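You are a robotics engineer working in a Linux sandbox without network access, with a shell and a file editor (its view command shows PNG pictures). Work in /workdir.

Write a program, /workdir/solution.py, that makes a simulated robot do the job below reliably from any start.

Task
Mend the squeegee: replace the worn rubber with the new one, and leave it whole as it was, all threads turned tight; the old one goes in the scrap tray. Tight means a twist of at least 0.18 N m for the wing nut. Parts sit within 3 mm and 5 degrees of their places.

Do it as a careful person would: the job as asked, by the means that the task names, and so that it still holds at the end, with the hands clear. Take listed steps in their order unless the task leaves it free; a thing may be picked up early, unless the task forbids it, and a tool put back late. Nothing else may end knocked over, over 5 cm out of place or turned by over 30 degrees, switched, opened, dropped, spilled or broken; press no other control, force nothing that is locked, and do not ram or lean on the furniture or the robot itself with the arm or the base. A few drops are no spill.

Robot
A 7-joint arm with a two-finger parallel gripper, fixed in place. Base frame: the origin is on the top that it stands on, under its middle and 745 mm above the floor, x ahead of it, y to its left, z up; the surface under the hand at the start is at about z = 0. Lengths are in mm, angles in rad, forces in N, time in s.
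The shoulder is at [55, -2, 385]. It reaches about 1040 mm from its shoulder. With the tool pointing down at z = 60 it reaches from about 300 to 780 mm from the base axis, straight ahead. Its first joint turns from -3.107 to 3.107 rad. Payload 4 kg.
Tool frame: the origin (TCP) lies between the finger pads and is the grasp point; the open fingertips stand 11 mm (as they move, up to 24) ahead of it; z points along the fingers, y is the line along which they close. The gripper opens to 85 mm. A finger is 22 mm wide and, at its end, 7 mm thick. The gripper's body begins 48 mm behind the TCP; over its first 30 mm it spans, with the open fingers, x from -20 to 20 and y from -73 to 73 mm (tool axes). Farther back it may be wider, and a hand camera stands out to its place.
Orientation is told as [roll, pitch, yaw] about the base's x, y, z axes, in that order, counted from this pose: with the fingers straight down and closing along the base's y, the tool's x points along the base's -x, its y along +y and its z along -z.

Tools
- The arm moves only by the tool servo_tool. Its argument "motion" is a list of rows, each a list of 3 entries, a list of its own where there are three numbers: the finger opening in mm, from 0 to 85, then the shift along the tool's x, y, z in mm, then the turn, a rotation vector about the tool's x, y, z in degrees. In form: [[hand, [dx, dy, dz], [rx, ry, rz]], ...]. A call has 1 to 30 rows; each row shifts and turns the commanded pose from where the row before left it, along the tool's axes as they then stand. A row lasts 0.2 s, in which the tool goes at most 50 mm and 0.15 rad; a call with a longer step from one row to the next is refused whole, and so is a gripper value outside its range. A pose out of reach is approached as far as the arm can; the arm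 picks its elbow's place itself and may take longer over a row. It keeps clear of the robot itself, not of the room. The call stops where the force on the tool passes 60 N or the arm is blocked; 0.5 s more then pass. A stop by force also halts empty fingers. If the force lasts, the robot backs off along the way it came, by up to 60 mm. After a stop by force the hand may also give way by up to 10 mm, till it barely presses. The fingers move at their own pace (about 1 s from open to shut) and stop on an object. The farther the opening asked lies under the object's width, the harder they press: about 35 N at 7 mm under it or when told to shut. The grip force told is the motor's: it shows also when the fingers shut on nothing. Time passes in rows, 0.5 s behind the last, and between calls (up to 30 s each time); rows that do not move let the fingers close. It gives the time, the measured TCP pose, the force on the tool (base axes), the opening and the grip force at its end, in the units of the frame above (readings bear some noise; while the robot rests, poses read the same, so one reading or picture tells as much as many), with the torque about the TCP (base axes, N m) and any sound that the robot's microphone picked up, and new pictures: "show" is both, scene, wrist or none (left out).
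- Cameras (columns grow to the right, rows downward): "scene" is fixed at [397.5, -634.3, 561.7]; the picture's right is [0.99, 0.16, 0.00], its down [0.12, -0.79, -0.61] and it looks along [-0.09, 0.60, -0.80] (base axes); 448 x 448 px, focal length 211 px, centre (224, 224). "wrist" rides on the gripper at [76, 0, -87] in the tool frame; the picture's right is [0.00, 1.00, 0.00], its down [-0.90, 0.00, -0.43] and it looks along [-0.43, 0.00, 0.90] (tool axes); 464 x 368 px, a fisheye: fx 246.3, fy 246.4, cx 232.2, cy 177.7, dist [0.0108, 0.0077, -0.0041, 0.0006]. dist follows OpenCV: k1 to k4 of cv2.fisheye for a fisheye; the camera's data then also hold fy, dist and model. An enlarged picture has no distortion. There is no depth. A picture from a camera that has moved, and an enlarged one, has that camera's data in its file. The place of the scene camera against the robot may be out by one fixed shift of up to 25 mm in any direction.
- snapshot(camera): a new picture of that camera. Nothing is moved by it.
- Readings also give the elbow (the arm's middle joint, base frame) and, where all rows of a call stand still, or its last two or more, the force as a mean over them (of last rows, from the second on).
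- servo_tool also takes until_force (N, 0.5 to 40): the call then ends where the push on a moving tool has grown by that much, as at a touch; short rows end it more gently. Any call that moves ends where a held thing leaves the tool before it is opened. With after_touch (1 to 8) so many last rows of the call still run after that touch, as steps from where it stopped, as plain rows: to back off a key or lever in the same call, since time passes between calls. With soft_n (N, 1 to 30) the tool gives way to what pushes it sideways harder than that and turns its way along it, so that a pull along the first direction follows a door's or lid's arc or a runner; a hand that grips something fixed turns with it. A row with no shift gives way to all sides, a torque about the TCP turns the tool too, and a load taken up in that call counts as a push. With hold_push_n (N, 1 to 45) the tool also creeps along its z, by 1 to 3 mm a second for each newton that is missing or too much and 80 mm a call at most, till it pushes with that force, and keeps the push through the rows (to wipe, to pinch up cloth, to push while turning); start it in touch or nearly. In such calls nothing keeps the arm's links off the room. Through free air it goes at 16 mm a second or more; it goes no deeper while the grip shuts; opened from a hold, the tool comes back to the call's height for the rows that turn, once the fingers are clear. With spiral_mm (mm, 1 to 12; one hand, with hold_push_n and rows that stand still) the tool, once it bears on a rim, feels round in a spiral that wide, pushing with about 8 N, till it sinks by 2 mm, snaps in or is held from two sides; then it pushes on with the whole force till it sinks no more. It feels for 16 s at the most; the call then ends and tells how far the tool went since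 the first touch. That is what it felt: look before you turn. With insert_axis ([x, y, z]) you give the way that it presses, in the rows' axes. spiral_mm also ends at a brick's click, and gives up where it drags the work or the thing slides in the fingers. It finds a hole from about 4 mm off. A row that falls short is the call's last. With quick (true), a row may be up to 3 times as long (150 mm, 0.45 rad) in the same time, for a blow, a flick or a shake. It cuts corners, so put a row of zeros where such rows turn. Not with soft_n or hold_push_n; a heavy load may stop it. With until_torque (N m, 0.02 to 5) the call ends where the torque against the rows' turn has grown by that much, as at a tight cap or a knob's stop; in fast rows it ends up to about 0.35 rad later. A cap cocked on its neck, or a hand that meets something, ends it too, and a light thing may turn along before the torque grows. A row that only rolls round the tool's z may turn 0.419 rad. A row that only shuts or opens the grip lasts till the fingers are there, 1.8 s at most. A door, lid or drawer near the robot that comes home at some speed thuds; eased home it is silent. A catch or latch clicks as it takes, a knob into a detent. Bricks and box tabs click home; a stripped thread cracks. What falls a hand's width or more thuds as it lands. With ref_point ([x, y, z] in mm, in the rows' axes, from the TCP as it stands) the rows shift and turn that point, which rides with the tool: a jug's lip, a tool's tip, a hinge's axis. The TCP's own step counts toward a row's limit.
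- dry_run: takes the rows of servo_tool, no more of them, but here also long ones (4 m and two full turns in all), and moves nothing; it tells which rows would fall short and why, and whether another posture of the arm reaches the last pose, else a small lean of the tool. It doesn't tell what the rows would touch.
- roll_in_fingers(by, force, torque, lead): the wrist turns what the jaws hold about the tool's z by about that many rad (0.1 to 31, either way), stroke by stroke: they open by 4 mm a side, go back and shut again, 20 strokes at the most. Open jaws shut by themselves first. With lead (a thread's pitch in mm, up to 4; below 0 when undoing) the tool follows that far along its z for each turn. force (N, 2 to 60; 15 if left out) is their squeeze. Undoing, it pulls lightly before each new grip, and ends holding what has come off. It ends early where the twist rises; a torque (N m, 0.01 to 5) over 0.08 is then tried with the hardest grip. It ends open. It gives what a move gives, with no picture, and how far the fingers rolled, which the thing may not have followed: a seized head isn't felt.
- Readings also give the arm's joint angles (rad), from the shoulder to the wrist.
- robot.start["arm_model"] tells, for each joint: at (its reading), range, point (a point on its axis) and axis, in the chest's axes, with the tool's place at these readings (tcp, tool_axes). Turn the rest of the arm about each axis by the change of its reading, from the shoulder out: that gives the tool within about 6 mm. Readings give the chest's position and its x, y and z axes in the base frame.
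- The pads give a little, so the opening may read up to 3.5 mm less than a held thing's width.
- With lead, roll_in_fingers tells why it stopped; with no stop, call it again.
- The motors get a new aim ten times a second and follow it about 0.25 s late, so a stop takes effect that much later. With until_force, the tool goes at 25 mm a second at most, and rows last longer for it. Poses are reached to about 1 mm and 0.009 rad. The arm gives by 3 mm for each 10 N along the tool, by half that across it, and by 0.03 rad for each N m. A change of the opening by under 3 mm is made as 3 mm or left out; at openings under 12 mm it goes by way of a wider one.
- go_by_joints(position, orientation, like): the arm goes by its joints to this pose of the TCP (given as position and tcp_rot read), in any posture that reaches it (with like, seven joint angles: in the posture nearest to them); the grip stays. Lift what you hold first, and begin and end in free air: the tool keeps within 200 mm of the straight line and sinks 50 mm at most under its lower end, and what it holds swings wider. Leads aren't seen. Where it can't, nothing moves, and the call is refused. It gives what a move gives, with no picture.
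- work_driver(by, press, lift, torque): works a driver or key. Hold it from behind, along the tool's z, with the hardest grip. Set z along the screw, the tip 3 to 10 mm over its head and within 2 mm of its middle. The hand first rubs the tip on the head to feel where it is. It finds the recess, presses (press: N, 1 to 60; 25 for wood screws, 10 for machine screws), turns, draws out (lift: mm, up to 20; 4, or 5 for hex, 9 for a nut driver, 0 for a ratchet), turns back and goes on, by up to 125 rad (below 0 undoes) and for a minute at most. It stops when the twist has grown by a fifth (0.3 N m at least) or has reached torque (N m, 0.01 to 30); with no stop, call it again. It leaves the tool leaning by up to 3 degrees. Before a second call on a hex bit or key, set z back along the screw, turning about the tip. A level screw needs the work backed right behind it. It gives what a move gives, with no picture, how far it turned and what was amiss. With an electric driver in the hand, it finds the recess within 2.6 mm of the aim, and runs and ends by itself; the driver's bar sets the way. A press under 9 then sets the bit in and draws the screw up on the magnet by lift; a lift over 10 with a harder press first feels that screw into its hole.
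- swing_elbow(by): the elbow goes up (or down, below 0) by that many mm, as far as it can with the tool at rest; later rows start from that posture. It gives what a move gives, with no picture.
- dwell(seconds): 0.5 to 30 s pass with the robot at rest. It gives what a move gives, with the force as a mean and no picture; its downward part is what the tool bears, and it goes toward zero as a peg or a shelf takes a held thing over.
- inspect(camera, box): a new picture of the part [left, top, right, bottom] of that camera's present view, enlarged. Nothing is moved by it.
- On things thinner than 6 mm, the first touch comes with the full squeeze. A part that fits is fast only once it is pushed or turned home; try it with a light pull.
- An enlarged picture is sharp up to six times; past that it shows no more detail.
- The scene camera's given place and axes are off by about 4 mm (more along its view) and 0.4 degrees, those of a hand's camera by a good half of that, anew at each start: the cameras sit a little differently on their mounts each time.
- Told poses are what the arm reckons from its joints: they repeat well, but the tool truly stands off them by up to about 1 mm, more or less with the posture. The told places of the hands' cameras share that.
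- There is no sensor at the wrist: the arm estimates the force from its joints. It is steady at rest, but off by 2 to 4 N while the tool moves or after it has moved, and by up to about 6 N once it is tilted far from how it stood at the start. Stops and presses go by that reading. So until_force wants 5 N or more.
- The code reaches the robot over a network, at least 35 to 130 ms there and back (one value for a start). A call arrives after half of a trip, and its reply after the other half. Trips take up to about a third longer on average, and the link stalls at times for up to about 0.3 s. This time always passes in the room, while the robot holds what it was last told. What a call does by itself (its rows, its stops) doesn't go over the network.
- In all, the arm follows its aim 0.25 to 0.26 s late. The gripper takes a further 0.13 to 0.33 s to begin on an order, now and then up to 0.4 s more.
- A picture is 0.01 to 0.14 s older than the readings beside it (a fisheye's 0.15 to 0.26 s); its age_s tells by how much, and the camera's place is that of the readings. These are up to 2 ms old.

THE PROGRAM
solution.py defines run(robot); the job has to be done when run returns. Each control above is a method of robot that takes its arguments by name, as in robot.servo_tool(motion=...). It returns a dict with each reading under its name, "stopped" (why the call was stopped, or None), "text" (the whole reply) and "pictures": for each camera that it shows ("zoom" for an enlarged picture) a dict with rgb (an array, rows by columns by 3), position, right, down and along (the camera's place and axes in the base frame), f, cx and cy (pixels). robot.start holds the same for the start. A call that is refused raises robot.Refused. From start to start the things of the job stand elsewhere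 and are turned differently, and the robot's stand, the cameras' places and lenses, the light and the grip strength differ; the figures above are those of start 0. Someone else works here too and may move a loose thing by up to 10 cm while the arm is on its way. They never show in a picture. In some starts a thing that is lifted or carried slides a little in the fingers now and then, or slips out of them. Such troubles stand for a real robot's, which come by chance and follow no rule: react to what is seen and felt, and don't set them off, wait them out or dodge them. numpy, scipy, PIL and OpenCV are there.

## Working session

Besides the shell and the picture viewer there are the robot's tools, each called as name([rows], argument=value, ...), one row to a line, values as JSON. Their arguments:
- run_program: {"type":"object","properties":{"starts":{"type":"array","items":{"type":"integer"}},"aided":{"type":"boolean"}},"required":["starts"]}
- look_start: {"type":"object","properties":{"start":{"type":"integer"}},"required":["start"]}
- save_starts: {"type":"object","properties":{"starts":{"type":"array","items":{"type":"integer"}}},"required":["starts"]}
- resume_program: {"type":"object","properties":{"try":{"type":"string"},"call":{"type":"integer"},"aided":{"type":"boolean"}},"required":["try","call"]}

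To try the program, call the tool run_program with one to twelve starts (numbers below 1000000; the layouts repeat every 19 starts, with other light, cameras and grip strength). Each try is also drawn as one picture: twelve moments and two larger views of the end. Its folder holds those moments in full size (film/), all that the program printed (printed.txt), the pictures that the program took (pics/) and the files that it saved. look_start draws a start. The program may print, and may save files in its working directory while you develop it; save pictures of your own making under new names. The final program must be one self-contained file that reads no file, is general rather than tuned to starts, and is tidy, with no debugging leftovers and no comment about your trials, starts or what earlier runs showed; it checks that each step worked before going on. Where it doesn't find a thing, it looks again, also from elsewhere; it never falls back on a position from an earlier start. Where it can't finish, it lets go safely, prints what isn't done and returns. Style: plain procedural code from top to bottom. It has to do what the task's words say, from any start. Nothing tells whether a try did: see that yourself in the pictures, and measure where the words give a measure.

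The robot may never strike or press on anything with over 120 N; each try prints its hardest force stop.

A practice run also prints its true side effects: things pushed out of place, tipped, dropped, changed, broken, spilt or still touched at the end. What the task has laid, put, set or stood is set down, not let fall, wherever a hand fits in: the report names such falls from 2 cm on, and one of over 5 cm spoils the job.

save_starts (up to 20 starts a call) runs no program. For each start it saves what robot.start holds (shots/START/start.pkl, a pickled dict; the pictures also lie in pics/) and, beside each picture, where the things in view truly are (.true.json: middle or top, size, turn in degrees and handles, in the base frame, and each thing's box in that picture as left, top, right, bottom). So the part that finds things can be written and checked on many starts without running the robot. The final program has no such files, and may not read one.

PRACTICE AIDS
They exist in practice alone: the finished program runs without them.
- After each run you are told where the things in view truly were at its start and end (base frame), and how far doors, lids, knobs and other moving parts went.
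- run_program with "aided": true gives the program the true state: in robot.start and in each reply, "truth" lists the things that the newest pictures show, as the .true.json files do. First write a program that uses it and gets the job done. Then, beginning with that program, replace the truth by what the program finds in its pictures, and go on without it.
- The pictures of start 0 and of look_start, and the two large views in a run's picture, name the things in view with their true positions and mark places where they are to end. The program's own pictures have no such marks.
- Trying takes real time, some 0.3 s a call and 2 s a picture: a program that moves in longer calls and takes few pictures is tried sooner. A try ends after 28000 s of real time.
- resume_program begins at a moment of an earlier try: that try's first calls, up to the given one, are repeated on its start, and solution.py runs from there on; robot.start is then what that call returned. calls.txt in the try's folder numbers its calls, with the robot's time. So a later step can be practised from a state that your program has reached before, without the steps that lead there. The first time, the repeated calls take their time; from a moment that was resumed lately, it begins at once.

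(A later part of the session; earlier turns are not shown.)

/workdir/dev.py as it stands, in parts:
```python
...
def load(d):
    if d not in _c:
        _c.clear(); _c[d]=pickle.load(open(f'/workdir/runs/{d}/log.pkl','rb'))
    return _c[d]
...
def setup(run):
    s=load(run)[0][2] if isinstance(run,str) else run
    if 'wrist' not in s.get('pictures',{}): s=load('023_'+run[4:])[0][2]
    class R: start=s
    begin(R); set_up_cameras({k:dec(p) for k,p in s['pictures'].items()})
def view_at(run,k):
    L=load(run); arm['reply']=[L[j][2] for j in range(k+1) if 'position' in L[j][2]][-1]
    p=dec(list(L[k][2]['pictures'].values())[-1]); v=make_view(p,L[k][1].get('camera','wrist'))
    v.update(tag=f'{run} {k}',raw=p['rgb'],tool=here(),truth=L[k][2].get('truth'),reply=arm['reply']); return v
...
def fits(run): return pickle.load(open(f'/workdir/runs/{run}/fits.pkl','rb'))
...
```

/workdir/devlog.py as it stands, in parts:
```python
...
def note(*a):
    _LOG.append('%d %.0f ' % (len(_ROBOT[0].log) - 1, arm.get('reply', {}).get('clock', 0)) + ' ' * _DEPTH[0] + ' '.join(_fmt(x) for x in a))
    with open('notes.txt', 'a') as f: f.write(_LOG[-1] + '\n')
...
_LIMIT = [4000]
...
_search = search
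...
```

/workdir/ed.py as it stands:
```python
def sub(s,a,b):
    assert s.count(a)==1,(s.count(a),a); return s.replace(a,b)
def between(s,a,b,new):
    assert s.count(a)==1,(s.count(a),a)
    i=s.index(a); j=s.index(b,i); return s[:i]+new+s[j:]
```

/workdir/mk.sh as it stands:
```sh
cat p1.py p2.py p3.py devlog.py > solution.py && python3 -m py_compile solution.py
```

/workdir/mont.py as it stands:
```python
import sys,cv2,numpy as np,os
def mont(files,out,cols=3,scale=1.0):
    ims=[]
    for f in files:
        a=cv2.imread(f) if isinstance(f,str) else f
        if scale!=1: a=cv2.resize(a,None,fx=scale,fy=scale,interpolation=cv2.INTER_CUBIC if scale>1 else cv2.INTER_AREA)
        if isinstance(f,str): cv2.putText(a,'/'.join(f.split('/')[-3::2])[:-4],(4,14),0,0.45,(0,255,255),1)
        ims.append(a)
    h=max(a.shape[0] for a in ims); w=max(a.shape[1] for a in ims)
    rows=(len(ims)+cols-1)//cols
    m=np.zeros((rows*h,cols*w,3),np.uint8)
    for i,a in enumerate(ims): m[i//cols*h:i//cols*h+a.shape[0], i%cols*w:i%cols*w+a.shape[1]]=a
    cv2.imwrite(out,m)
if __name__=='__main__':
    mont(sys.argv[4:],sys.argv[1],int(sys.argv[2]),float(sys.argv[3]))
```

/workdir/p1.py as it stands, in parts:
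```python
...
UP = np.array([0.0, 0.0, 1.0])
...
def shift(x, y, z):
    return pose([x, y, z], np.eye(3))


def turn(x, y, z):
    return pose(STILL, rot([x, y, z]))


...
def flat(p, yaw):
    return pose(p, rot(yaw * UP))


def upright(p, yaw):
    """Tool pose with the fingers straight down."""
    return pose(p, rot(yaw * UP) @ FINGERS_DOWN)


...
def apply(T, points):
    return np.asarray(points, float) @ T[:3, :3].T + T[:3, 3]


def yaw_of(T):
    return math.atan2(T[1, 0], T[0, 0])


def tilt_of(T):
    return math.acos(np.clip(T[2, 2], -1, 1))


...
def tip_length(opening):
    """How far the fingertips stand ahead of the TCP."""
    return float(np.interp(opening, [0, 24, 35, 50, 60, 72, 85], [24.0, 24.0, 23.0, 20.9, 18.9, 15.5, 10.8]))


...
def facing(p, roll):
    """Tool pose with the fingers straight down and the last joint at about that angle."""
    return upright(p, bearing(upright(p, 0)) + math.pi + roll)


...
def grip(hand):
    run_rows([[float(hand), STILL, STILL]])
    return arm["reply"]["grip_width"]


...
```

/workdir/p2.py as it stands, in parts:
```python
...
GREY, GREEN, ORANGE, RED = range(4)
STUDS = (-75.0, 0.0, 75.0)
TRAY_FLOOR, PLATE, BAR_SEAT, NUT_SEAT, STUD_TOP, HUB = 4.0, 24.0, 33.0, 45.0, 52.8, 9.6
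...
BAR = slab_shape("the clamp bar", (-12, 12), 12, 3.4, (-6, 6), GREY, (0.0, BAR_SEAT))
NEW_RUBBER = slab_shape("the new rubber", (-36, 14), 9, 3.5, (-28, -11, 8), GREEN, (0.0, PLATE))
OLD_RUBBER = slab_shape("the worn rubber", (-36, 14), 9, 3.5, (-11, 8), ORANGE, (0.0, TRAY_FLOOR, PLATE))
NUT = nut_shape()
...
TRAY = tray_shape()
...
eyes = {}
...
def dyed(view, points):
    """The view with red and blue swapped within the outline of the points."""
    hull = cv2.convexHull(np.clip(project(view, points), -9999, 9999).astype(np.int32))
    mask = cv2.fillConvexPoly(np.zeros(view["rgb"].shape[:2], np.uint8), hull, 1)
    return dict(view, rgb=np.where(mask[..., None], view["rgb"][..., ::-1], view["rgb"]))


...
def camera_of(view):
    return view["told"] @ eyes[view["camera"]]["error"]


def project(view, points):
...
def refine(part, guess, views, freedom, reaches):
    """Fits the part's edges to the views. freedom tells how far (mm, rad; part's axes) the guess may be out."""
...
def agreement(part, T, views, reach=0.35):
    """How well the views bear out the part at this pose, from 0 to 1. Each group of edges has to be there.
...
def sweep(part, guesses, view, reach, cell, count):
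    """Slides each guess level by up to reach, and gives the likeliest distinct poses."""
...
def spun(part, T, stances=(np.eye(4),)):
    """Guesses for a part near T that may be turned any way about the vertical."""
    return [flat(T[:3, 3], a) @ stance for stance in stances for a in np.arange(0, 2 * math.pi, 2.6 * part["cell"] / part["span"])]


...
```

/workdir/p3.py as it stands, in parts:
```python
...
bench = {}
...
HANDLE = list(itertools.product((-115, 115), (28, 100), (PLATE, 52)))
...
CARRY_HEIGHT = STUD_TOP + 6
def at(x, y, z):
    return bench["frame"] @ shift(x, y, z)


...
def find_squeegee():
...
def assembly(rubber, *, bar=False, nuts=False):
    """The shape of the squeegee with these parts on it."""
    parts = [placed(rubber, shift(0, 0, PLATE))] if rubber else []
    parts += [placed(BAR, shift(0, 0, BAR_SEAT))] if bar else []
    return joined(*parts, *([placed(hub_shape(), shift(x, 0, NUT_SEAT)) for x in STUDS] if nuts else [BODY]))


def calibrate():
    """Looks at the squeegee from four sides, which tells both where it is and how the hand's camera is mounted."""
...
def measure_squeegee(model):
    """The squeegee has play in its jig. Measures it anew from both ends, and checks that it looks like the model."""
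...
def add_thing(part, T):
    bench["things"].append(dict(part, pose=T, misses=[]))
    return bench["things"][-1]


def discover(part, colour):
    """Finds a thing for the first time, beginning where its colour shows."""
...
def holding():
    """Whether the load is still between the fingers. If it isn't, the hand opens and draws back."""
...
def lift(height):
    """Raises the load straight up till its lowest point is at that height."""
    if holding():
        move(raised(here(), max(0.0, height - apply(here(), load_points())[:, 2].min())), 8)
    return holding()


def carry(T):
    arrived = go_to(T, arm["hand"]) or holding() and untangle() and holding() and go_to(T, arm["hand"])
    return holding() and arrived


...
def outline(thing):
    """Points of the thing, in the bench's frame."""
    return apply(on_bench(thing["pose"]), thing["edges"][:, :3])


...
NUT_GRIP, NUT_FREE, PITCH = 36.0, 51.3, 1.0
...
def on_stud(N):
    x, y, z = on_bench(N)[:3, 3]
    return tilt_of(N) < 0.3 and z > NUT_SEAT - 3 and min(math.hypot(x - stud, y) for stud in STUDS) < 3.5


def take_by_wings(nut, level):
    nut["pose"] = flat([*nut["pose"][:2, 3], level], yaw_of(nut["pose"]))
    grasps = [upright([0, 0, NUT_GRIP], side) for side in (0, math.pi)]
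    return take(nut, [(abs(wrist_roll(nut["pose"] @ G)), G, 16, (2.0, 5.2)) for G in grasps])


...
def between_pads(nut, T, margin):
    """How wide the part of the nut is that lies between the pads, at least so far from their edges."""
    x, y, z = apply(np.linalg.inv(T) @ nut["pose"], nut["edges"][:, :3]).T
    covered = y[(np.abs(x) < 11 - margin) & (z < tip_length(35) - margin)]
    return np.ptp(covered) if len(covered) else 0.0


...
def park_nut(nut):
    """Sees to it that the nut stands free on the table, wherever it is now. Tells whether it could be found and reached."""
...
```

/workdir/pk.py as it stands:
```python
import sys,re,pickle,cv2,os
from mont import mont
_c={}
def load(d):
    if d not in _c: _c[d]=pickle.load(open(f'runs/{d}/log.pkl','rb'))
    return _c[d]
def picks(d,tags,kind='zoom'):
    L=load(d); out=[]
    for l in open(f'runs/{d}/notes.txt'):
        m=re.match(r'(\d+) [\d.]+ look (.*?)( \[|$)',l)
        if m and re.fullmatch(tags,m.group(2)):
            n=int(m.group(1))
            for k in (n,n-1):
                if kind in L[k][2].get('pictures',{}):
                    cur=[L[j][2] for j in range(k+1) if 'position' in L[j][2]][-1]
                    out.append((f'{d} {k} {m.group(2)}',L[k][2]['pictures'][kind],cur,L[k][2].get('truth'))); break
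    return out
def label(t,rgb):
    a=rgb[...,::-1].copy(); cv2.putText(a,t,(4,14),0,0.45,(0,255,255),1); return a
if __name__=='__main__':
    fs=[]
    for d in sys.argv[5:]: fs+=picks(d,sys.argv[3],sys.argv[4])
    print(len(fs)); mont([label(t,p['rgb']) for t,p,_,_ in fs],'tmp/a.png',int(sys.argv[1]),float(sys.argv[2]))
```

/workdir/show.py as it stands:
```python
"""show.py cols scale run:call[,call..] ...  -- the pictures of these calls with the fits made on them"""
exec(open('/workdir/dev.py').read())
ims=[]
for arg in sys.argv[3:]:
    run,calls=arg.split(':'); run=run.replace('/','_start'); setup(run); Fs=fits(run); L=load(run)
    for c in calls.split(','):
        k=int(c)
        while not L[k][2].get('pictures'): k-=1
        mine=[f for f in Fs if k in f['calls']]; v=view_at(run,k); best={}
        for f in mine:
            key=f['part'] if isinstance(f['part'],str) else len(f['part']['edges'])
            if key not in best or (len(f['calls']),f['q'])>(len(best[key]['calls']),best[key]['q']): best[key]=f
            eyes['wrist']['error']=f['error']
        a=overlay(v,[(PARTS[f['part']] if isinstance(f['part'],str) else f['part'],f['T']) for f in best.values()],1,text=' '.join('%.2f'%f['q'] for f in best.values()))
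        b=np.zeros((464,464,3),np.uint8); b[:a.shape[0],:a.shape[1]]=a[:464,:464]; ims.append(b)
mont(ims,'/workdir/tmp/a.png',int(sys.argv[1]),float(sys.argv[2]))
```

View /workdir/tmp/a.png

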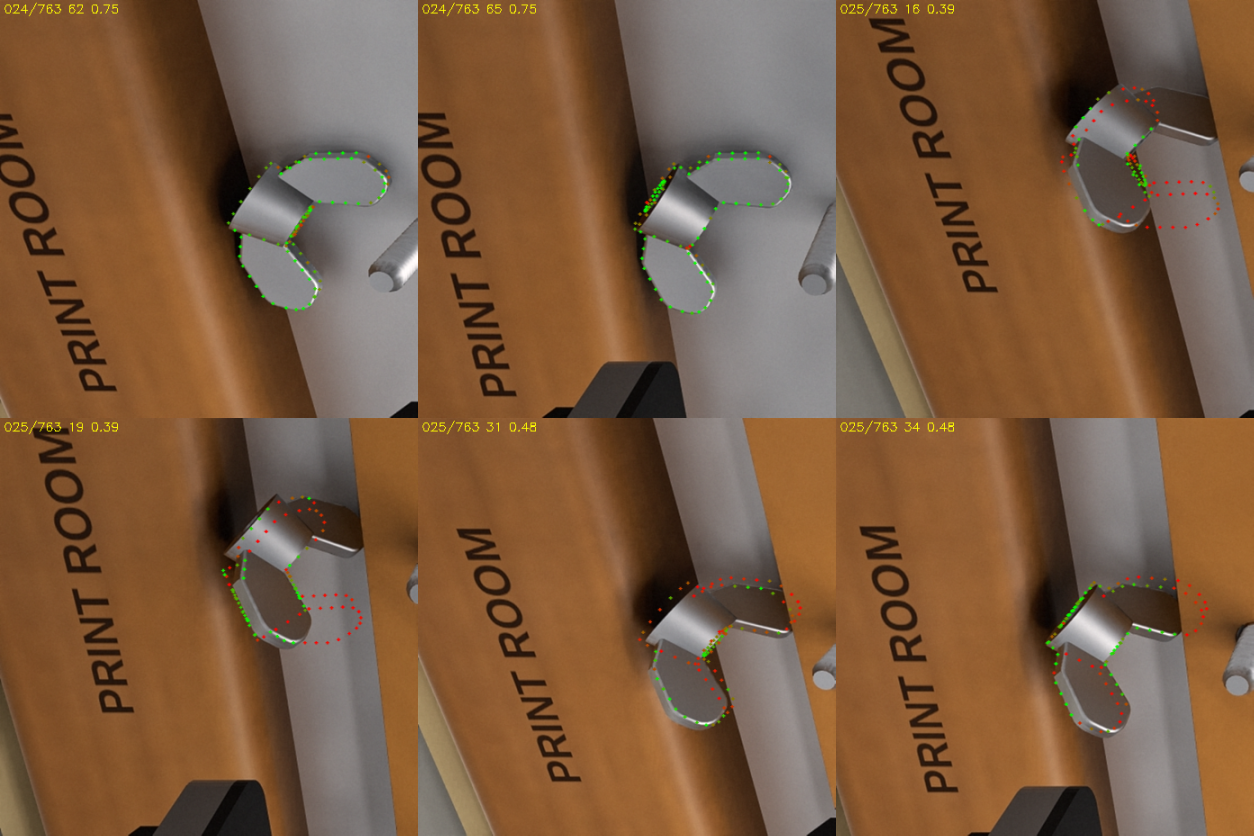

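```bash
cd /workdir && python3 - <<'EOF'
from ed import *
s=open('p3.py').read()
s=between(s,'    low, high = outline(nut).min(0), outline(nut).max(0)\n','def between_pads(','''    low, high = outline(nut).min(0), outline(nut).max(0)
    x, y, _ = (low + high) / 2
    for side, back, rise in itertools.product((-math.pi / 2, math.pi / 2), np.arange(0, high[1] - y + 8.5), (0, 1.2, 2.4)):
        if abs(y - back) > 15 or min(abs(x - stud) for stud in STUDS) > 28:
            yield 70 + back + rise, upright(at(x, y - back, low[2] + rise + tip_length(48))[:3, 3], yaw_of(bench["frame"]) + side), 48, (7, 40)


''')
open('p3.py','w').write(s)
EOF
python3 t31.py 023/763 2>&1 | tail -12
cat > trial.py <<'EOF'
import random as _random
_rng = _random.Random(_START)
_LIMIT[0] = 3000
def search(thing):
    note('SEARCH', thing, thing['pose'])
    for T in itertools.islice(_search(thing), 8):
        note('candidate', T); yield T
def mend(done):
    find_squeegee(); calibrate()
    old, bar = add_thing(OLD_RUBBER, at(0, 0, PLATE)), add_thing(BAR, at(0, 0, BAR_SEAT))
    nuts = [add_thing(dict(NUT, parking=(100 + 0.75 * x, -105)), at(x, 0, NUT_SEAT)) for x in STUDS]
    tray, new = discover(TRAY, RED), discover(NEW_RUBBER, GREEN)
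    nut = nuts[1]
    park_nut(nut)
    for k in range(6):
        if not take_by_wings(nut, 0.0): park_nut(nut); continue
        lift(CARRY_HEIGHT + 6)
        p = at(_rng.uniform(4, 20) * _rng.choice((-1, 1)), _rng.uniform(-3, 3), NUT_GRIP + _rng.uniform(57, 68))[:3, 3]
        T = facing(p, _rng.uniform(-1.6, 1.6)) @ turn(_rng.uniform(-0.3, 0.3), _rng.uniform(-0.3, 0.3), 0)
        carry(T); grip(14); note('FORCED DROP', nut); grip(0); holding(); nut['misses'] = []
        if not park_nut(nut): break
    measure_squeegee(assembly(OLD_RUBBER, bar=True))
EOF
sh mk.sh
```

```text
3763 [13.  4. 53.] yaw -89 tilt 98 low 44.1    n 12 cost 101 op 48 lean 0.00 hold 1.72 clear 1.5 x [ -3.  -3. -35. -34.] dep [11. 10.  2.  1.] yt -0.00
3763 [138. -87.  10.] yaw -118 tilt 114 low 0.9    n 269 cost 57 op 43 lean 0.49 hold 1.50 clear 0.7 x [ 5. 10.  5. 10.] dep [2. 2. 2. 2.] yt 0.00
0.6877591609954834
```

run_program(starts=[760,761,762,764,765,767], aided=true)

```text
start 760: the program ran to its end; ended at 723 s after 511 calls; force stops 0; side effects: none; picture: runs/026_start760/film.png
truly, at the start (base frame, mm): new rubber middle [48.0, -285.0, 14.0], turned -118.0 degrees; clamp bar middle [360.0, -235.0, 39.0], turned 0.0 degrees; wing nut middle [285.0, -235.0, 54.0], turned 0.0 degrees; wing nut middle [360.0, -235.0, 54.0], turned 0.0 degrees; wing nut middle [435.0, -235.0, 54.0], turned 0.0 degrees; worn rubber middle [360.0, -246.0, 29.0], turned 0.0 degrees; scrap top [680.0, -235.0, 4.0], turned 0.0 degrees; squeegee handle middle [360.0, -200.0, 34.0], turned 0.0 degrees; wooden rest middle [-1.0, -192.0, 8.0], turned 7.0 degrees
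truly, at the end (base frame, mm): new rubber middle [48.0, -285.0, 14.0], turned -118.0 degrees; clamp bar middle [359.0, -234.0, 39.0], turned 0.0 degrees; wing nut middle [284.0, -234.0, 54.0], turned 0.0 degrees; wing nut middle [379.0, -249.0, 48.0], turned -118.0 degrees; wing nut middle [434.0, -234.0, 54.0], turned 0.0 degrees; worn rubber middle [359.0, -245.0, 29.0], turned 0.0 degrees; scrap top [680.0, -235.0, 4.0], turned 0.0 degrees; squeegee handle middle [359.0, -199.0, 34.0], turned 0.0 degrees; leaflet middle [380.0, 82.0, 133.0], turned 8.0 degrees; scrap tray middle [680.0, -235.0, 13.0], turned 0.0 degrees; wooden rest middle [-1.0, -192.0, 8.0], turned 7.0 degrees
Lost hold of a wing nut.
Lost hold of a wing nut.
Lost hold of a wing nut.
Missed a wing nut.
Lost hold of a wing nut.
The squeegee is mended.

start 761: the program ran to its end; ended at 569 s after 391 calls; force stops 0; side effects: none; picture: runs/026_start761/film.png
truly, at the start (base frame, mm): new rubber middle [179.0, 306.0, 21.0], turned 1.0 degrees; clamp bar middle [460.0, 215.0, 39.0], turned 0.0 degrees; wing nut middle [385.0, 215.0, 54.0], turned 0.0 degrees; wing nut middle [460.0, 215.0, 54.0], turned 0.0 degrees; wing nut middle [535.0, 215.0, 54.0], turned 0.0 degrees; worn rubber middle [460.0, 204.0, 29.0], turned 0.0 degrees; scrap top [780.0, 215.0, 4.0], turned 0.0 degrees; squeegee handle middle [460.0, 250.0, 34.0], turned 0.0 degrees; leaflet middle [543.0, 459.0, 133.0], turned -2.0 degrees; wooden rest middle [179.0, 306.0, 8.0], turned 1.0 degrees; scrap tray middle [780.0, 215.0, 13.0], turned 0.0 degrees
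truly, at the end (base frame, mm): new rubber middle [179.0, 306.0, 21.0], turned 1.0 degrees; clamp bar middle [459.0, 215.0, 39.0], turned 0.0 degrees; wing nut middle [385.0, 215.0, 54.0], turned 0.0 degrees; wing nut middle [401.0, 192.0, 42.0], turned 7.0 degrees; wing nut middle [535.0, 215.0, 54.0], turned 0.0 degrees; worn rubber middle [460.0, 204.0, 29.0], turned 0.0 degrees; scrap top [780.0, 215.0, 4.0], turned 0.0 degrees; squeegee handle middle [459.0, 250.0, 34.0], turned 0.0 degrees; leaflet middle [543.0, 459.0, 133.0], turned -2.0 degrees; wooden rest middle [179.0, 306.0, 8.0], turned 1.0 degrees; scrap tray middle [780.0, 215.0, 13.0], turned 0.0 degrees
Lost hold of a wing nut.
Lost hold of a wing nut.
The squeegee is mended.

start 762: the program ran to its end; ended at 935 s after 662 calls; force stops 0; side effects: none; picture: runs/026_start762/film.png
truly, at the start (base frame, mm): new rubber middle [200.0, 301.0, 14.0], turned 91.0 degrees; clamp bar middle [360.0, 215.0, 39.0], turned 0.0 degrees; wing nut middle [285.0, 215.0, 54.0], turned 0.0 degrees; wing nut middle [360.0, 215.0, 54.0], turned 0.0 degrees; wing nut middle [435.0, 215.0, 54.0], turned 0.0 degrees; worn rubber middle [360.0, 204.0, 29.0], turned 0.0 degrees; scrap top [680.0, 215.0, 4.0], turned 0.0 degrees; leaflet middle [481.0, 485.0, 133.0], turned 6.0 degrees; squeegee handle middle [360.0, 250.0, 34.0], turned 0.0 degrees
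truly, at the end (base frame, mm): new rubber middle [200.0, 301.0, 14.0], turned 91.0 degrees; clamp bar middle [361.0, 215.0, 39.0], turned 0.0 degrees; wing nut middle [286.0, 215.0, 54.0], turned 0.0 degrees; wing nut middle [346.0, 238.0, 32.0], turned -21.0 degrees; wing nut middle [436.0, 215.0, 54.0], turned 0.0 degrees; worn rubber middle [361.0, 204.0, 29.0], turned 0.0 degrees; scrap top [680.0, 215.0, 4.0], turned 0.0 degrees; squeegee handle middle [361.0, 251.0, 34.0], turned 0.0 degrees; leaflet middle [481.0, 485.0, 133.0], turned 6.0 degrees; scrap tray middle [680.0, 215.0, 13.0], turned 0.0 degrees; wooden rest middle [40.0, 194.0, 8.0], turned 0.0 degrees
Lost hold of a wing nut.
Lost hold of a wing nut.
Lost hold of a wing nut.
Lost hold of a wing nut.
Lost hold of a wing nut.
The squeegee is mended.

start 764: the program ran to its end; ended at 531 s after 340 calls; force stops 0; side effects: none; picture: runs/026_start764/film.png
truly, at the start (base frame, mm): new rubber middle [215.0, 236.0, 14.0], turned 80.0 degrees; clamp bar middle [460.0, 215.0, 39.0], turned 0.0 degrees; wing nut middle [385.0, 215.0, 54.0], turned 0.0 degrees; wing nut middle [460.0, 215.0, 54.0], turned 0.0 degrees; wing nut middle [535.0, 215.0, 54.0], turned 0.0 degrees; worn rubber middle [460.0, 204.0, 29.0], turned 0.0 degrees; scrap top [780.0, 215.0, 4.0], turned 0.0 degrees; squeegee handle middle [460.0, 250.0, 34.0], turned 0.0 degrees
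truly, at the end (base frame, mm): new rubber middle [215.0, 236.0, 14.0], turned 80.0 degrees; clamp bar middle [460.0, 215.0, 39.0], turned 0.0 degrees; wing nut middle [385.0, 215.0, 54.0], turned 0.0 degrees; wing nut middle [442.0, 237.0, 33.0], turned 167.0 degrees; wing nut middle [535.0, 215.0, 54.0], turned 0.0 degrees; worn rubber middle [460.0, 204.0, 29.0], turned 0.0 degrees; scrap top [780.0, 215.0, 4.0], turned 0.0 degrees; squeegee handle middle [460.0, 250.0, 34.0], turned 0.0 degrees; leaflet middle [451.0, 559.0, 133.0], turned 2.0 degrees; scrap tray middle [780.0, 215.0, 13.0], turned 0.0 degrees; wooden rest middle [90.0, 182.0, 8.0], turned -6.0 degrees
Lost hold of a wing nut.
The squeegee is mended.

start 765: the program ran to its end; ended at 674 s after 451 calls; force stops 0; side effects: none; picture: runs/026_start765/film.png
truly, at the start (base frame, mm): new rubber middle [294.0, 277.0, 14.0], turned -81.0 degrees; clamp bar middle [460.0, 215.0, 39.0], turned 0.0 degrees; wing nut middle [385.0, 215.0, 54.0], turned 0.0 degrees; wing nut middle [460.0, 215.0, 54.0], turned 0.0 degrees; wing nut middle [535.0, 215.0, 54.0], turned 0.0 degrees; worn rubber middle [460.0, 204.0, 29.0], turned 0.0 degrees; scrap top [780.0, 215.0, 4.0], turned 0.0 degrees; squeegee handle middle [460.0, 250.0, 34.0], turned 0.0 degrees; scrap tray middle [780.0, 215.0, 13.0], turned 0.0 degrees
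truly, at the end (base frame, mm): new rubber middle [294.0, 277.0, 14.0], turned -81.0 degrees; clamp bar middle [460.0, 215.0, 39.0], turned 0.0 degrees; wing nut middle [385.0, 215.0, 54.0], turned 0.0 degrees; wing nut middle [442.0, 244.0, 33.0], turned -169.0 degrees; wing nut middle [535.0, 215.0, 54.0], turned 0.0 degrees; worn rubber middle [460.0, 204.0, 29.0], turned 0.0 degrees; scrap top [780.0, 215.0, 4.0], turned 0.0 degrees; squeegee handle middle [460.0, 251.0, 34.0], turned 0.0 degrees; leaflet middle [546.0, 528.0, 133.0], turned 5.0 degrees; scrap tray middle [780.0, 215.0, 13.0], turned 0.0 degrees; wooden rest middle [140.0, 194.0, 8.0], turned 0.0 degrees
Lost hold of a wing nut.
Lost hold of a wing nut.
Lost hold of a wing nut.
The squeegee is mended.

start 767: the program ran to its end; ended at 750 s after 469 calls; force stops 0; side effects: none; picture: runs/026_start767/film.png
truly, at the start (base frame, mm): new rubber middle [243.0, -351.0, 5.0], turned 165.0 degrees; clamp bar middle [460.0, -235.0, 39.0], turned 0.0 degrees; wing nut middle [385.0, -235.0, 54.0], turned 0.0 degrees; wing nut middle [460.0, -235.0, 54.0], turned 0.0 degrees; wing nut middle [535.0, -235.0, 54.0], turned 0.0 degrees; worn rubber middle [460.0, -246.0, 29.0], turned 0.0 degrees; scrap top [780.0, -235.0, 4.0], turned 0.0 degrees; leaflet middle [454.0, 69.0, 133.0], turned -13.0 degrees; squeegee handle middle [460.0, -200.0, 34.0], turned 0.0 degrees
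truly, at the end (base frame, mm): new rubber middle [243.0, -351.0, 5.0], turned 165.0 degrees; clamp bar middle [460.0, -235.0, 39.0], turned 0.0 degrees; wing nut middle [385.0, -235.0, 54.0], turned 0.0 degrees; wing nut middle [559.0, -341.0, 9.0], turned -150.0 degrees; wing nut middle [535.0, -235.0, 54.0], turned 0.0 degrees; worn rubber middle [460.0, -246.0, 29.0], turned 0.0 degrees; scrap top [780.0, -235.0, 4.0], turned 0.0 degrees; squeegee handle middle [460.0, -200.0, 34.0], turned 0.0 degrees; leaflet middle [454.0, 69.0, 133.0], turned -13.0 degrees; scrap tray middle [780.0, -235.0, 13.0], turned 0.0 degrees; wooden rest middle [140.0, -256.0, 8.0], turned 0.0 degrees
Lost hold of a wing nut.
Lost hold of a wing nut.
Lost hold of a wing nut.
Lost hold of a wing nut.
Lost hold of a wing nut.
Lost hold of a wing nut.
The squeegee is mended.
```

```bash
cd /workdir && for s in 760 761 762 764 765 767; do echo "== $s"; grep -E "FORCED|study a wing|take a wing|park_nut =|pick_up|SEARCH|unscrew" runs/026_start$s/notes.txt | sed -n '/FORCED/,$p' | cut -c1-135 | awk '/FORCED/{print; n=0; last=""; next} /study/{last=$0; next} /pick_up_nut a wing nut = False/{n++; if(n>1) next} {if(last!="") print last; last=""; print}' | grep -v "lean 0.0 roll" | grep -v "pick_up_nut a wing nut = True" | sed 's/a wing nut//; s/ p \[.*//' | awk '/park_nut = True/{p=""; next} {if(p!="") print p; p=$0} END{print p}' | head -24; done
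```

```text
== 760
144 259 FORCED DROP 
168 286  study  = (0.83 <18.0 -4.9 45.0 y-1.6 t0.0>) err [-0.3, 0.1, 0.2] yaw -0 tilt 0
173 295   take  = True ([-5.34, 0.72, 35.9] lean 0.2 roll 0.73
195 326 FORCED DROP 
225 356  study  = (0.79 <15.1 0.8 45.0 y-94.8 t0.0>) err [-0.2, -0.2, 0.2] yaw 0 tilt 0
230 365   take  = True ([-4.3, 0.55, 35.3] lean 0.2 roll -1.16
252 396 FORCED DROP 
261 405  study  = (0.0 <-29.6 -19.5 32.7 y13.2 t5.1>) err [-15.2, 8.1, 3.9] yaw 12 tilt 114
261 405  SEARCH  <-16.3 -4.4 33.0 y8.0 t0.0>
279 428  study  = (0.78 <-15.6 -18.6 43.0 y2.4 t114.0>) err [-0.5, -0.2, 1.3] yaw 2 tilt 114
286 443   take  = False ([-0.22, 21.0, 20.61] lean 1.31 roll -0.51
286 443  pick_up_nut  = False
307 469  study  = (0.79 <-12.0 -13.6 42.5 y3.2 t114.2>) err [-0.8, 0.8, 0.7] yaw 1 tilt 114
312 479   take  = True ([-0.08, 18.04, 5.8] lean 1.99 roll -0.84
332 509  study  = (0.22 <101.2 -105.5 0.0 y79.7 t0.0>) err [-9.8, -0.4, 4.2] yaw -11 tilt 114
332 509  SEARCH  <99.0 -105.0 0.0 y90.9 t0.0>
350 536  study  = (0.84 <102.5 -104.5 9.2 y90.9 t113.7>) err [-0.1, 0.8, 0.5] yaw 0 tilt 114
355 545   take  = True ([-0.55, 21.87, 7.99] lean 1.5 roll 0.56
378 583 FORCED DROP 
399 602  study  = (0.34 <22.7 -14.8 27.2 y50.0 t21.5>) err [0.3, -1.9, -12.2] yaw -12 tilt 141
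399 602  SEARCH  <7.8 -2.3 33.0 y49.4 t0.0>
504 707  study  = (0.0 <39.5 -37.7 53.4 y139.5 t54.5>) err [14.3, -19.2, 10.7] yaw 78 tilt 141
504 707 park_nut = False
== 761
138 254 FORCED DROP 
159 274  study  = (0.35 <-31.5 -18.6 32.3 y-167.2 t10.9>) err [-16.8, 6.0, 2.4] yaw 33 tilt 98
159 274  SEARCH  <-11.6 -5.4 33.0 y-5.5 t0.0>
183 302  study  = (0.73 <-13.4 -16.6 40.8 y-20.5 t98.3>) err [-0.2, 0.1, 0.5] yaw -1 tilt 98
188 312   take  = True ([2.62, 18.42, 9.35] lean 1.71 roll 1.12
215 356  study  = (0.25 <100.0 -103.5 -0.0 y71.7 t0.0>) err [3.9, -7.6, 3.2] yaw -15 tilt 98
215 356  SEARCH  <99.0 -105.0 0.0 y-48.6 t0.0>
233 381  study  = (0.82 <105.5 -95.4 7.2 y-93.7 t98.5>) err [0.4, 0.9, -0.2] yaw -1 tilt 98
238 394   take  = True ([4.17, 18.86, 10.93] lean 1.4 roll 2.84
261 436 FORCED DROP 
276 450  study  = (0.0 <-33.1 -19.0 32.9 y-177.1 t7.6>) err [24.3, 5.3, 0.1] yaw -4 tilt 147
276 450  SEARCH  <-26.9 -6.0 33.0 y-111.8 t0.0>
384 558  study  = (0.24 <23.0 93.7 53.6 y-0.2 t48.7>) err [-45.5, 93.3, 5.7] yaw -0 tilt 0
384 558 park_nut = False
== 762
138 253 FORCED DROP 
168 283  study  = (0.76 <26.5 8.6 45.0 y-93.8 t0.0>) err [1.5, -0.2, 0.2] yaw -1 tilt 0
173 292   take  = True ([5.43, -0.71, 35.8] lean 0.2 roll 1.04
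195 322 FORCED DROP 
204 331  study  = (0.22 <1.3 5.0 34.6 y-51.6 t6.9>) err [-32.8, 28.5, 2.8] yaw -72 tilt 80
204 331  SEARCH  <4.8 2.6 33.0 y73.3 t0.0>
306 443  study  = (0.72 <40.3 -30.8 38.9 y-159.4 t80.6>) err [3.1, 0.5, -0.6] yaw -0 tilt 80
311 453   take  = True ([-3.38, 15.21, 9.67] lean 1.41 roll 1.04
326 477  study  = (0.24 <106.9 -115.9 -0.0 y114.5 t0.0>) err [7.2, 7.2, 0.2] yaw 7 tilt 0
326 477  SEARCH  <99.0 -105.0 0.0 y166.9 t0.0>
343 509 FORCED DROP 
364 532  study  = (0.41 <10.6 -34.2 30.1 y-179.7 t9.4>) err [12.5, -7.8, 0.2] yaw 11 tilt 98
364 532  SEARCH  <15.0 -7.8 33.0 y-68.2 t0.0>
388 562  study  = (0.67 <3.9 -16.4 38.5 y-10.7 t97.4>) err [3.0, 1.0, -1.7] yaw -0 tilt 98
393 573   take  = True ([2.28, 17.51, 8.12] lean 1.7 roll 1.0
414 604  study  = (0.2 <96.1 -86.1 0.0 y37.6 t0.0>) err [-3.1, 12.1, 3.2] yaw 52 tilt 98
414 604  SEARCH  <99.0 -105.0 0.0 y-13.3 t0.0>
432 631  study  = (0.79 <106.3 -89.4 7.2 y-15.0 t100.3>) err [4.1, -0.0, -0.5] yaw -1 tilt 98
438 644   take  = True ([-3.99, 19.93, 6.44] lean 1.5 roll -1.99
475 720 FORCED DROP 
499 746  study  = (0.74 <-11.4 7.5 45.0 y111.7 t0.0>) err [1.6, -0.8, 0.2] yaw -1 tilt 0
504 754   take  = True ([3.37, -0.41, 35.6] lean 0.01 roll 1.26
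523 778 take  = True ([0.1, -0.37, 36.4] lean 0.01 roll 1.29
526 783 FORCED DROP 
== 764
138 259 FORCED DROP 
168 295  study  = (0.8 <-17.9 22.2 24.9 y167.4 t0.3>) err [-0.2, -0.5, 1.1] yaw 1 tilt 0
168 295  pick_up_nut  = False
333 518  study  = (0.79 <-18.1 22.3 24.5 y167.4 t0.2>) err [-0.3, -0.4, 0.8] yaw 1 tilt 0
333 518 park_nut = False
== 765
138 266 FORCED DROP 
162 294  study  = (0.77 <8.8 4.2 45.0 y173.8 t0.0>) err [-0.2, 0.6, 0.2] yaw -0 tilt 0
167 304   take  = True ([-4.67, 0.44, 35.6] lean 0.01 roll -0.6
186 327 take  = True ([-0.21, 0.27, 36.1] lean 0.01 roll -0.74
189 336 FORCED DROP 
198 345  study  = (0.22 <-1.2 2.3 33.3 y132.6 t16.1>) err [54.0, 26.4, 0.2] yaw -28 tilt 0
198 345  SEARCH  <-3.7 -1.5 33.0 y107.5 t0.0>
222 380  study  = (0.85 <-54.3 -25.9 33.2 y161.1 t0.6>) err [-0.3, 0.5, 0.4] yaw -0 tilt 0
227 390   take  = True ([-3.27, 4.46, 32.62] lean 0.18 roll 0.85
249 424 FORCED DROP 
279 458  study  = (0.84 <-18.8 29.0 23.5 y-168.5 t0.8>) err [-0.6, 0.5, -0.3] yaw 0 tilt 0
279 458  pick_up_nut  = False
444 662  study  = (0.84 <-18.6 29.1 23.7 y11.5 t0.7>) err [-0.5, 0.6, -0.0] yaw 0 tilt 0
444 662 park_nut = False
== 767
134 262 FORCED DROP 
158 292  study  = (0.83 <-24.4 -8.1 45.0 y-176.1 t0.0>) err [0.2, -0.8, 0.2] yaw -0 tilt 0
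163 301   take  = True ([5.7, -0.13, 35.2] lean 0.21 roll 0.74
182 327 take  = True ([-0.12, 0.42, 36.1] lean 0.01 roll 0.6
185 333 FORCED DROP 
209 361  study  = (0.81 <9.1 -5.3 47.0 y-20.0 t14.2>) err [-0.6, -0.3, -0.1] yaw -0 tilt 14
214 371   take  = True ([-3.5, -0.46, 35.52] lean 0.19 roll 0.21
233 396 take  = True ([0.62, -0.63, 36.6] lean 0.01 roll 0.08
236 402 FORCED DROP 
266 438  study  = (0.75 <12.6 11.5 45.5 y82.1 t43.8>) err [0.2, -1.7, 1.1] yaw 0 tilt 44
271 449   take  = True ([-17.04, 0.4, 30.78] lean 0.8 roll 2.01
293 484 FORCED DROP 
314 507  study  = (0.36 <43.8 -34.0 35.7 y0.3 t6.4>) err [-10.7, -11.6, 5.8] yaw 7 tilt 98
314 507  SEARCH  <24.1 -4.0 33.0 y97.3 t0.0>
332 533  study  = (0.74 <54.4 -13.1 40.0 y-6.2 t97.4>) err [-0.3, 0.1, -0.2] yaw 1 tilt 98
337 544   take  = True ([-5.41, 16.59, 8.95] lean 1.7 roll -1.05
366 595 FORCED DROP 
392 635  study  = (0.8 <-11.8 -1.0 45.0 y29.0 t0.0>) err [-0.2, -0.6, 0.2] yaw -0 tilt 0
397 644   take  = True ([-4.16, 0.15, 35.8] lean 0.2 roll 1.19
419 675 FORCED DROP 
443 706  study  = (0.81 <9.7 -0.9 45.0 y-137.2 t0.0>) err [-0.7, -0.6, 0.2] yaw -0 tilt 0
```

```bash
cd /workdir && sed -n '/^399 /,/^440 /p' runs/026_start760/notes.txt | cut -c1-130 | head -14; sed -n '/^276 /,/^320 /p' runs/026_start761/notes.txt | cut -c1-130 | head -12; tail -8 runs/026_start762/notes.txt | cut -c1-130; python3 show.py 3 0.9 026/760:399,402,411 026/761:276,279,288
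```

```text
399 602  study a wing nut = (0.34 <22.7 -14.8 27.2 y50.0 t21.5>) err [0.3, -1.9, -12.2] yaw -12 tilt 141
399 602  SEARCH a wing nut <7.8 -2.3 33.0 y49.4 t0.0>
402 607  candidate <5.1 -8.9 6.4 y122.6 t95.8>
414 619  study a wing nut = (0.0 <-6.5 -5.9 7.6 y139.5 t87.1>) err [-19.8, 14.9, -39.9] yaw 78 tilt 141
414 619  candidate <17.7 40.5 38.1 y-3.3 t120.4>
432 635  study a wing nut = (0.34 <36.6 41.7 34.8 y-1.6 t121.6>) err [16.8, 47.8, -18.1] yaw -63 tilt 141
432 635  candidate <7.5 -12.9 55.6 y-5.5 t114.2>
450 651  study a wing nut = (0.48 <12.7 -14.6 56.2 y74.4 t119.2>) err [1.5, -1.9, 3.7] yaw 13 tilt 141
453 656  candidate <-79.9 10.0 29.5 y-178.4 t2.7>
465 669  study a wing nut = (0.79 <-75.3 1.1 45.0 y180.0 t0.0>) err [0.4, -0.2, 0.2] yaw 0 tilt 0
465 669  candidate <-79.3 10.1 29.8 y0.9 t1.4>
477 680  study a wing nut = (0.81 <-75.4 1.1 45.0 y0.0 t0.0>) err [0.3, -0.2, 0.2] yaw 0 tilt 0
477 680  candidate <-52.5 -21.6 56.3 y8.1 t113.6>
483 686  study a wing nut = (0.0 <-46.7 -20.5 55.1 y8.0 t109.5>) err [29.9, -30.4, -2.0] yaw 8 tilt 0
276 450  study a wing nut = (0.0 <-33.1 -19.0 32.9 y-177.1 t7.6>) err [24.3, 5.3, 0.1] yaw -4 tilt 147
276 450  SEARCH a wing nut <-26.9 -6.0 33.0 y-111.8 t0.0>
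279 454  candidate <-54.0 -4.7 4.8 y-44.3 t95.9>
297 472  study a wing nut = (0.36 <-64.3 -3.1 0.5 y-35.0 t93.6>) err [-11.5, 13.1, -42.1] yaw -42 tilt 147
297 472  candidate <-55.4 -36.4 33.8 y117.1 t48.8>
303 478  study a wing nut = (0.46 <-54.2 -31.1 34.0 y122.4 t55.0>) err [-0.3, -1.4, -2.7] yaw -65 tilt 147
303 478  candidate <-44.5 -16.9 33.7 y-44.2 t96.3>
309 483  study a wing nut = (0.41 <-46.9 -16.1 34.1 y-40.4 t86.3>) err [5.4, 0.3, -7.3] yaw -48 tilt 147
312 487  candidate <-77.8 6.7 29.9 y1.0 t1.6>
330 504  study a wing nut = (0.78 <-75.3 -0.7 45.0 y180.0 t0.0>) err [-0.9, -0.1, 0.2] yaw -0 tilt 0
333 509  candidate <-48.0 -45.8 65.5 y0.8 t172.1>
351 526  study a wing nut = (0.37 <-44.2 -48.1 64.1 y-10.5 t157.1>) err [15.2, -21.3, 13.6] yaw -18 tilt 147
613 876  candidate <-46.2 -22.9 56.8 y6.9 t113.6>
619 883  study a wing nut = (0.0 <-46.5 -25.2 57.7 y17.4 t114.9>) err [31.8, -32.2, -0.2] yaw 17 tilt 0
622 887  candidate <48.0 -31.8 33.7 y174.7 t45.8>
634 900  study a wing nut = (0.29 <52.1 -35.8 35.6 y167.3 t45.0>) err [-28.0, -36.1, -11.9] yaw -13 tilt 0
637 904  candidate <-26.6 57.1 8.2 y-3.8 t121.1>
655 923  study a wing nut = (0.29 <-25.4 51.0 6.8 y-6.6 t108.8>) err [-8.7, 20.2, -28.2] yaw 14 tilt 139
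655 923 park_nut = False
661 933 measure_squeegee model = None (0.69 [361.64, 214.62] -0.62)
```

View /workdir/tmp/a.png

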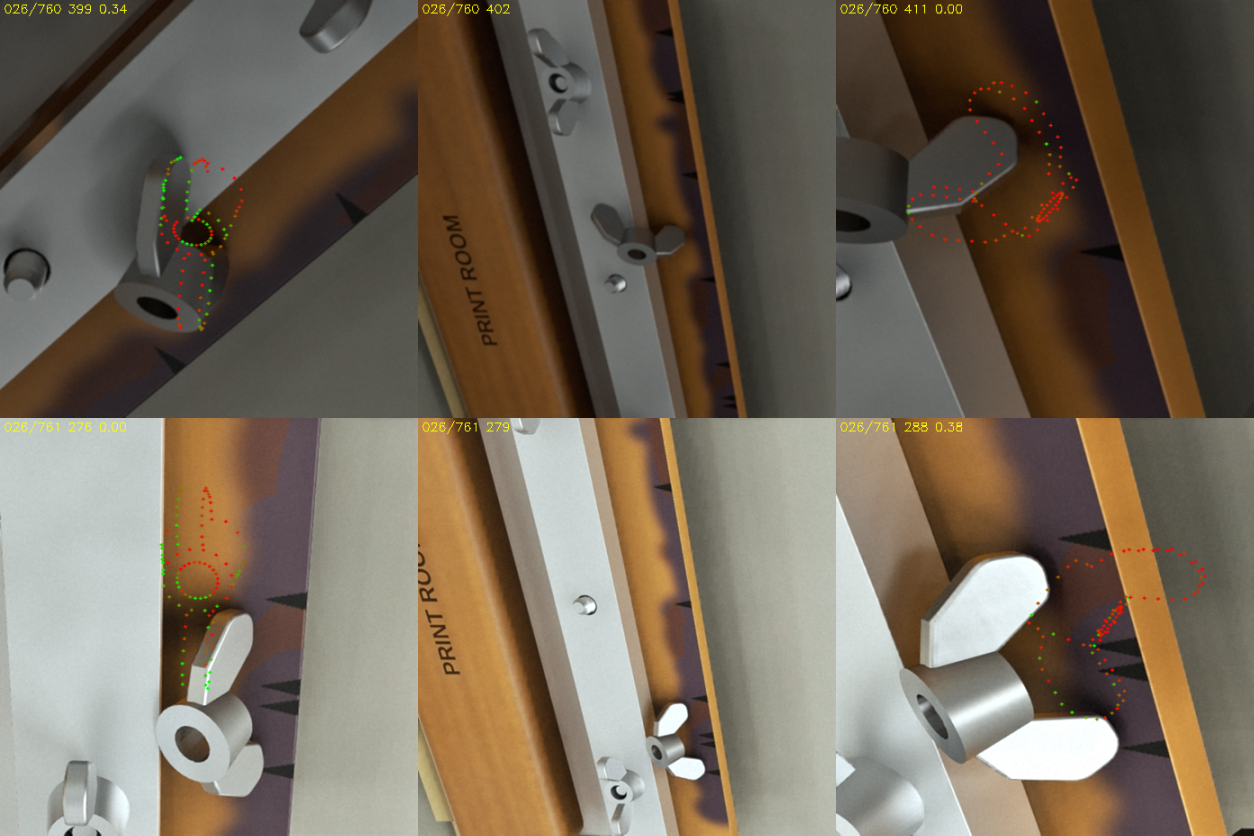

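```bash
cd /workdir && grep -l "stances" t*.py; cat t28.py | head -50; ls tmp/*.pkl
```

```text
t20.py
t32.py
exec(open('/workdir/dev.py').read())
run=sys.argv[1].replace('/','_start'); a,b=int(sys.argv[2]),int(sys.argv[3]); L=load(run); setup(run)
F=[f['frame'] for f in fits(run) if f['frame'] is not None][-1]; bench['frame']=F
last={}
for k in range(a,min(b,len(L))):
    for x in L[k][2].get('truth') or []:
        if 'centre' not in x: continue
        p=apply(np.linalg.inv(F),x['centre']); key=x['name']
        seen=last.setdefault(key,[])
        if all(np.linalg.norm(p-q)>6 for q in seen):
            seen.append(p); print(k,key,p.round(),'yaw',round((x['yaw']-math.degrees(yaw_of(F))+180)%360-180),'tilt',x.get('tilt'))
tmp/mounts.pkl
tmp/nutfits.pkl
```

```bash
cd /workdir && cat t20.py; echo ------; cat t32.py
```

```text
exec(open('/workdir/dev.py').read())
HANDLE=block((-112,112),(30,100),(-50,58))
for run,k,part in (('013_start210',495,OLD_RUBBER),('013_start217',598,OLD_RUBBER)):
    setup(run); Fs=fits(run); eyes['wrist']['error']=Fs[-1]['error']; F=Fs[-1]['frame']; bench.update(frame=F,things=[])
    v=view_at(run,k); m=np.zeros(v['rgb'].shape[:2],np.uint8); cv2.fillConvexPoly(m,cv2.convexHull(project(v,apply(F,list(itertools.product((-115,115),(28,100),(24,52))))).astype(np.int32)),1); v['rgb']=np.where(m[...,None],v['rgb'][...,::-1],v['rgb'])
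    tr=tru(v,'worn rubber'); print('truth',apply(np.linalg.inv(F),tr['centre']),tr.get('tilt'))
    tile=at(56 if '210' in run else 76,4,0); cell=1.4*part['cell']; t0=time.time()
    c=sweep(part,spun(part,tile,part['stances']),v,50*cell,cell,16); t1=time.time()
    out=[]
    for T in c:
        R=refine(part,T,[v],part['freedom'],np.geomspace(1.3*cell,0.4,7)); out.append((agreement(part,R,[v],0.6),R,T))
    for q,R,T in out: print('  %.2f'%q,apply(on_bench(R),[0,-11,4.5]),'tilt %.0f <- %.0f'%(math.degrees(tilt_of(R)),math.degrees(tilt_of(T))))
    print(t1-t0,time.time()-t1)
------
exec(open('/workdir/dev.py').read())
run='017_start579'
setup(run); Fs=fits(run); eyes['wrist']['error']=Fs[-1]['error']; F=[f for f in Fs if max(f['calls'])<300][-1]['frame']; bench.update(frame=F,things=[])
L=load(run)
for k in range(280,300):
    if L[k][0]!='inspect': continue
    v=view_at(run,k); part=NUT
    print(k,[(apply(np.linalg.inv(F),x['centre']).round(),x.get('tilt')) for x in v['truth'] or [] if x['name']=='wing nut'])
    eye=camera_of(v); d=eye[:3,2]; p=eye[:3,3]+d*(20-eye[2,3])/d[2]
    tile=flat([*p[:2],0],yaw_of(F)); cell=1.4*part['cell']; t0=time.time()
    c=sweep(part,spun(part,tile,part['stances']),v,50*cell,cell,16); t1=time.time()
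    out=[]
    for T in c:
        R=refine(part,T,[v],part['freedom'],np.geomspace(1.3*cell,0.4,7)); out.append((agreement(part,R,[v],0.6),R,T))
    print('tile',on_bench(tile)[:3,3])
    for q,R,T in sorted(out,key=first,reverse=True)[:4]: print('  %.2f'%q,apply(on_bench(R),[0,0,9]),'tilt %.0f <- %.0f'%(math.degrees(tilt_of(R)),math.degrees(tilt_of(T))))
    print(t1-t0,time.time()-t1)
```

```bash
cd /workdir && cat > t33.py <<'EOF'
exec(open('/workdir/dev.py').read())
import glob,re
def mk(leans,levels=(0,28,47)):
    out=[]
    for a,b in leans:
        T=turn(a,b,0); low=apply(T,NUT['edges'][:,:3])[:,2].min()
        out+=[shift(0,0,l-low)@T for l in levels]
    return out
base=NUT['stances']
SETS={'old':base,'A':base+mk([(2.5,0)],(0,33)),
      'B':base+mk([(2.5,0)],(0,33))+mk([(2.4,.6),(2.4,-.6),(1.65,.6),(1.65,-.6)],(28,)),}
def cases():
    for d in sorted(glob.glob('/workdir/runs/0[12]*/notes.txt')):
        run=d.split('/')[3]
        if int(run[:3])<17: continue
        t=open(d).read()
        for m in re.finditer(r'^(\d+) \d+ +SEARCH a wing nut <(\S+) (\S+) ',t,re.M): yield run,int(m[1]),float(m[2]),float(m[3])
C=list(cases()); part=int(sys.argv[1]); res=[]
for run,k,x,y in C[part::2]:
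    setup(run); L=load(run); Fs=[f for f in fits(run) if max(f['calls'])<=k and f['frame'] is not None]
    eyes['wrist']['error']=Fs[-1]['error']; F=Fs[-1]['frame']; bench.update(frame=F,things=[])
    k=next((j for j in range(k+1,len(L)) if L[j][0]=='inspect'),None)
    if k is None: continue
    v=dyed(view_at(run,k),apply(F,HANDLE)); tile=at(x,y,0)
    N=[n for n in v['truth'] or [] if n['name']=='wing nut' and np.abs(apply(np.linalg.inv(tile),n['centre'])[:2]).max()<45]
    others=[n for n in N if on_stud(flat(np.array(n['centre'])-9*UP,0)) and not n.get('tilt',0)>10]
    N=[n for n in N if not any(n is o for o in others)]
    if not N: continue
    n=min(N,key=lambda n:np.linalg.norm(np.array(n['centre'])[:2]-tile[:2,3])); row=[]
    for name,st in SETS.items():
        cell=1.4*NUT['cell']; t0=time.time()
        R=[refine(NUT,T,[v],NUT['freedom'],np.geomspace(1.3*cell,0.4,7)) for T in sweep(NUT,spun(NUT,tile,st),v,50*cell,cell,16)]
        R=[T for T in R if not any(np.linalg.norm(T[:3,3]+9*UP-o['centre'])<16 for o in others)]
        top=[(q,T) for q,T in sorted([(agreement(NUT,T,[v],0.6),T) for T in R],key=first,reverse=True)[:3] if q>0.35]
        def good(T):
            p=project(v,np.array([apply(T,[0,0,9.25]),n['centre']])); dist=np.linalg.norm(camera_of(v)[:3,3]-n['centre'])
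            return np.linalg.norm(p[0]-p[1])*dist/v['f']<6 and abs(math.degrees(tilt_of(T))-n.get('tilt',0))<17 and abs(apply(T,[0,0,9.25])[2]-n['centre'][2])<22
        row.append((next((i+1 for i,(q,T) in enumerate(top) if good(T)),0),time.time()-t0))
    print(run[1:3]+run[-3:],k,apply(np.linalg.inv(F),n['centre']).round(),n.get('tilt'),[r[0] for r in row],np.round([r[1] for r in row],1),flush=True)
EOF
(timeout 570 python3 t33.py 0 > tmp/s0.txt 2>&1 &); timeout 570 python3 t33.py 1 > tmp/s1.txt 2>&1; sleep 3; cat tmp/s0.txt tmp/s1.txt | wc -l;  cat tmp/s0.txt tmp/s1.txt | grep -v '\[1, 1, 1\]'
```

```text
122
17581 557 [142. -59.   6.] 98 [1, 1, 3] [1.4 1.5 1.8]
25763 22 [ 3. 24. 41.] 94 [1, 1, 2] [1.5 1.5 1.9]
26761 279 [-58. -23.  42.] 147 [0, 1, 1] [1.4 1.5 1.7]
20572 518 [   8. -128.    5.] 114 [1, 1, 2] [1.5 1.7 2. ]
21582 663 [  99. -102.    9.] 0 [0, 1, 1] [1.6 1.6 1.8]
26760 402 [ 19. -14.  48.] 141 [0, 0, 1] [1.3 1.4 1.7]
26762 207 [ 33. -23.  41.] 80 [0, 0, 0] [1.4 1.5 1.7]
26762 550 [-17.  22.  32.] 139 [0, 1, 1] [1.5 1.5 1.7]
```

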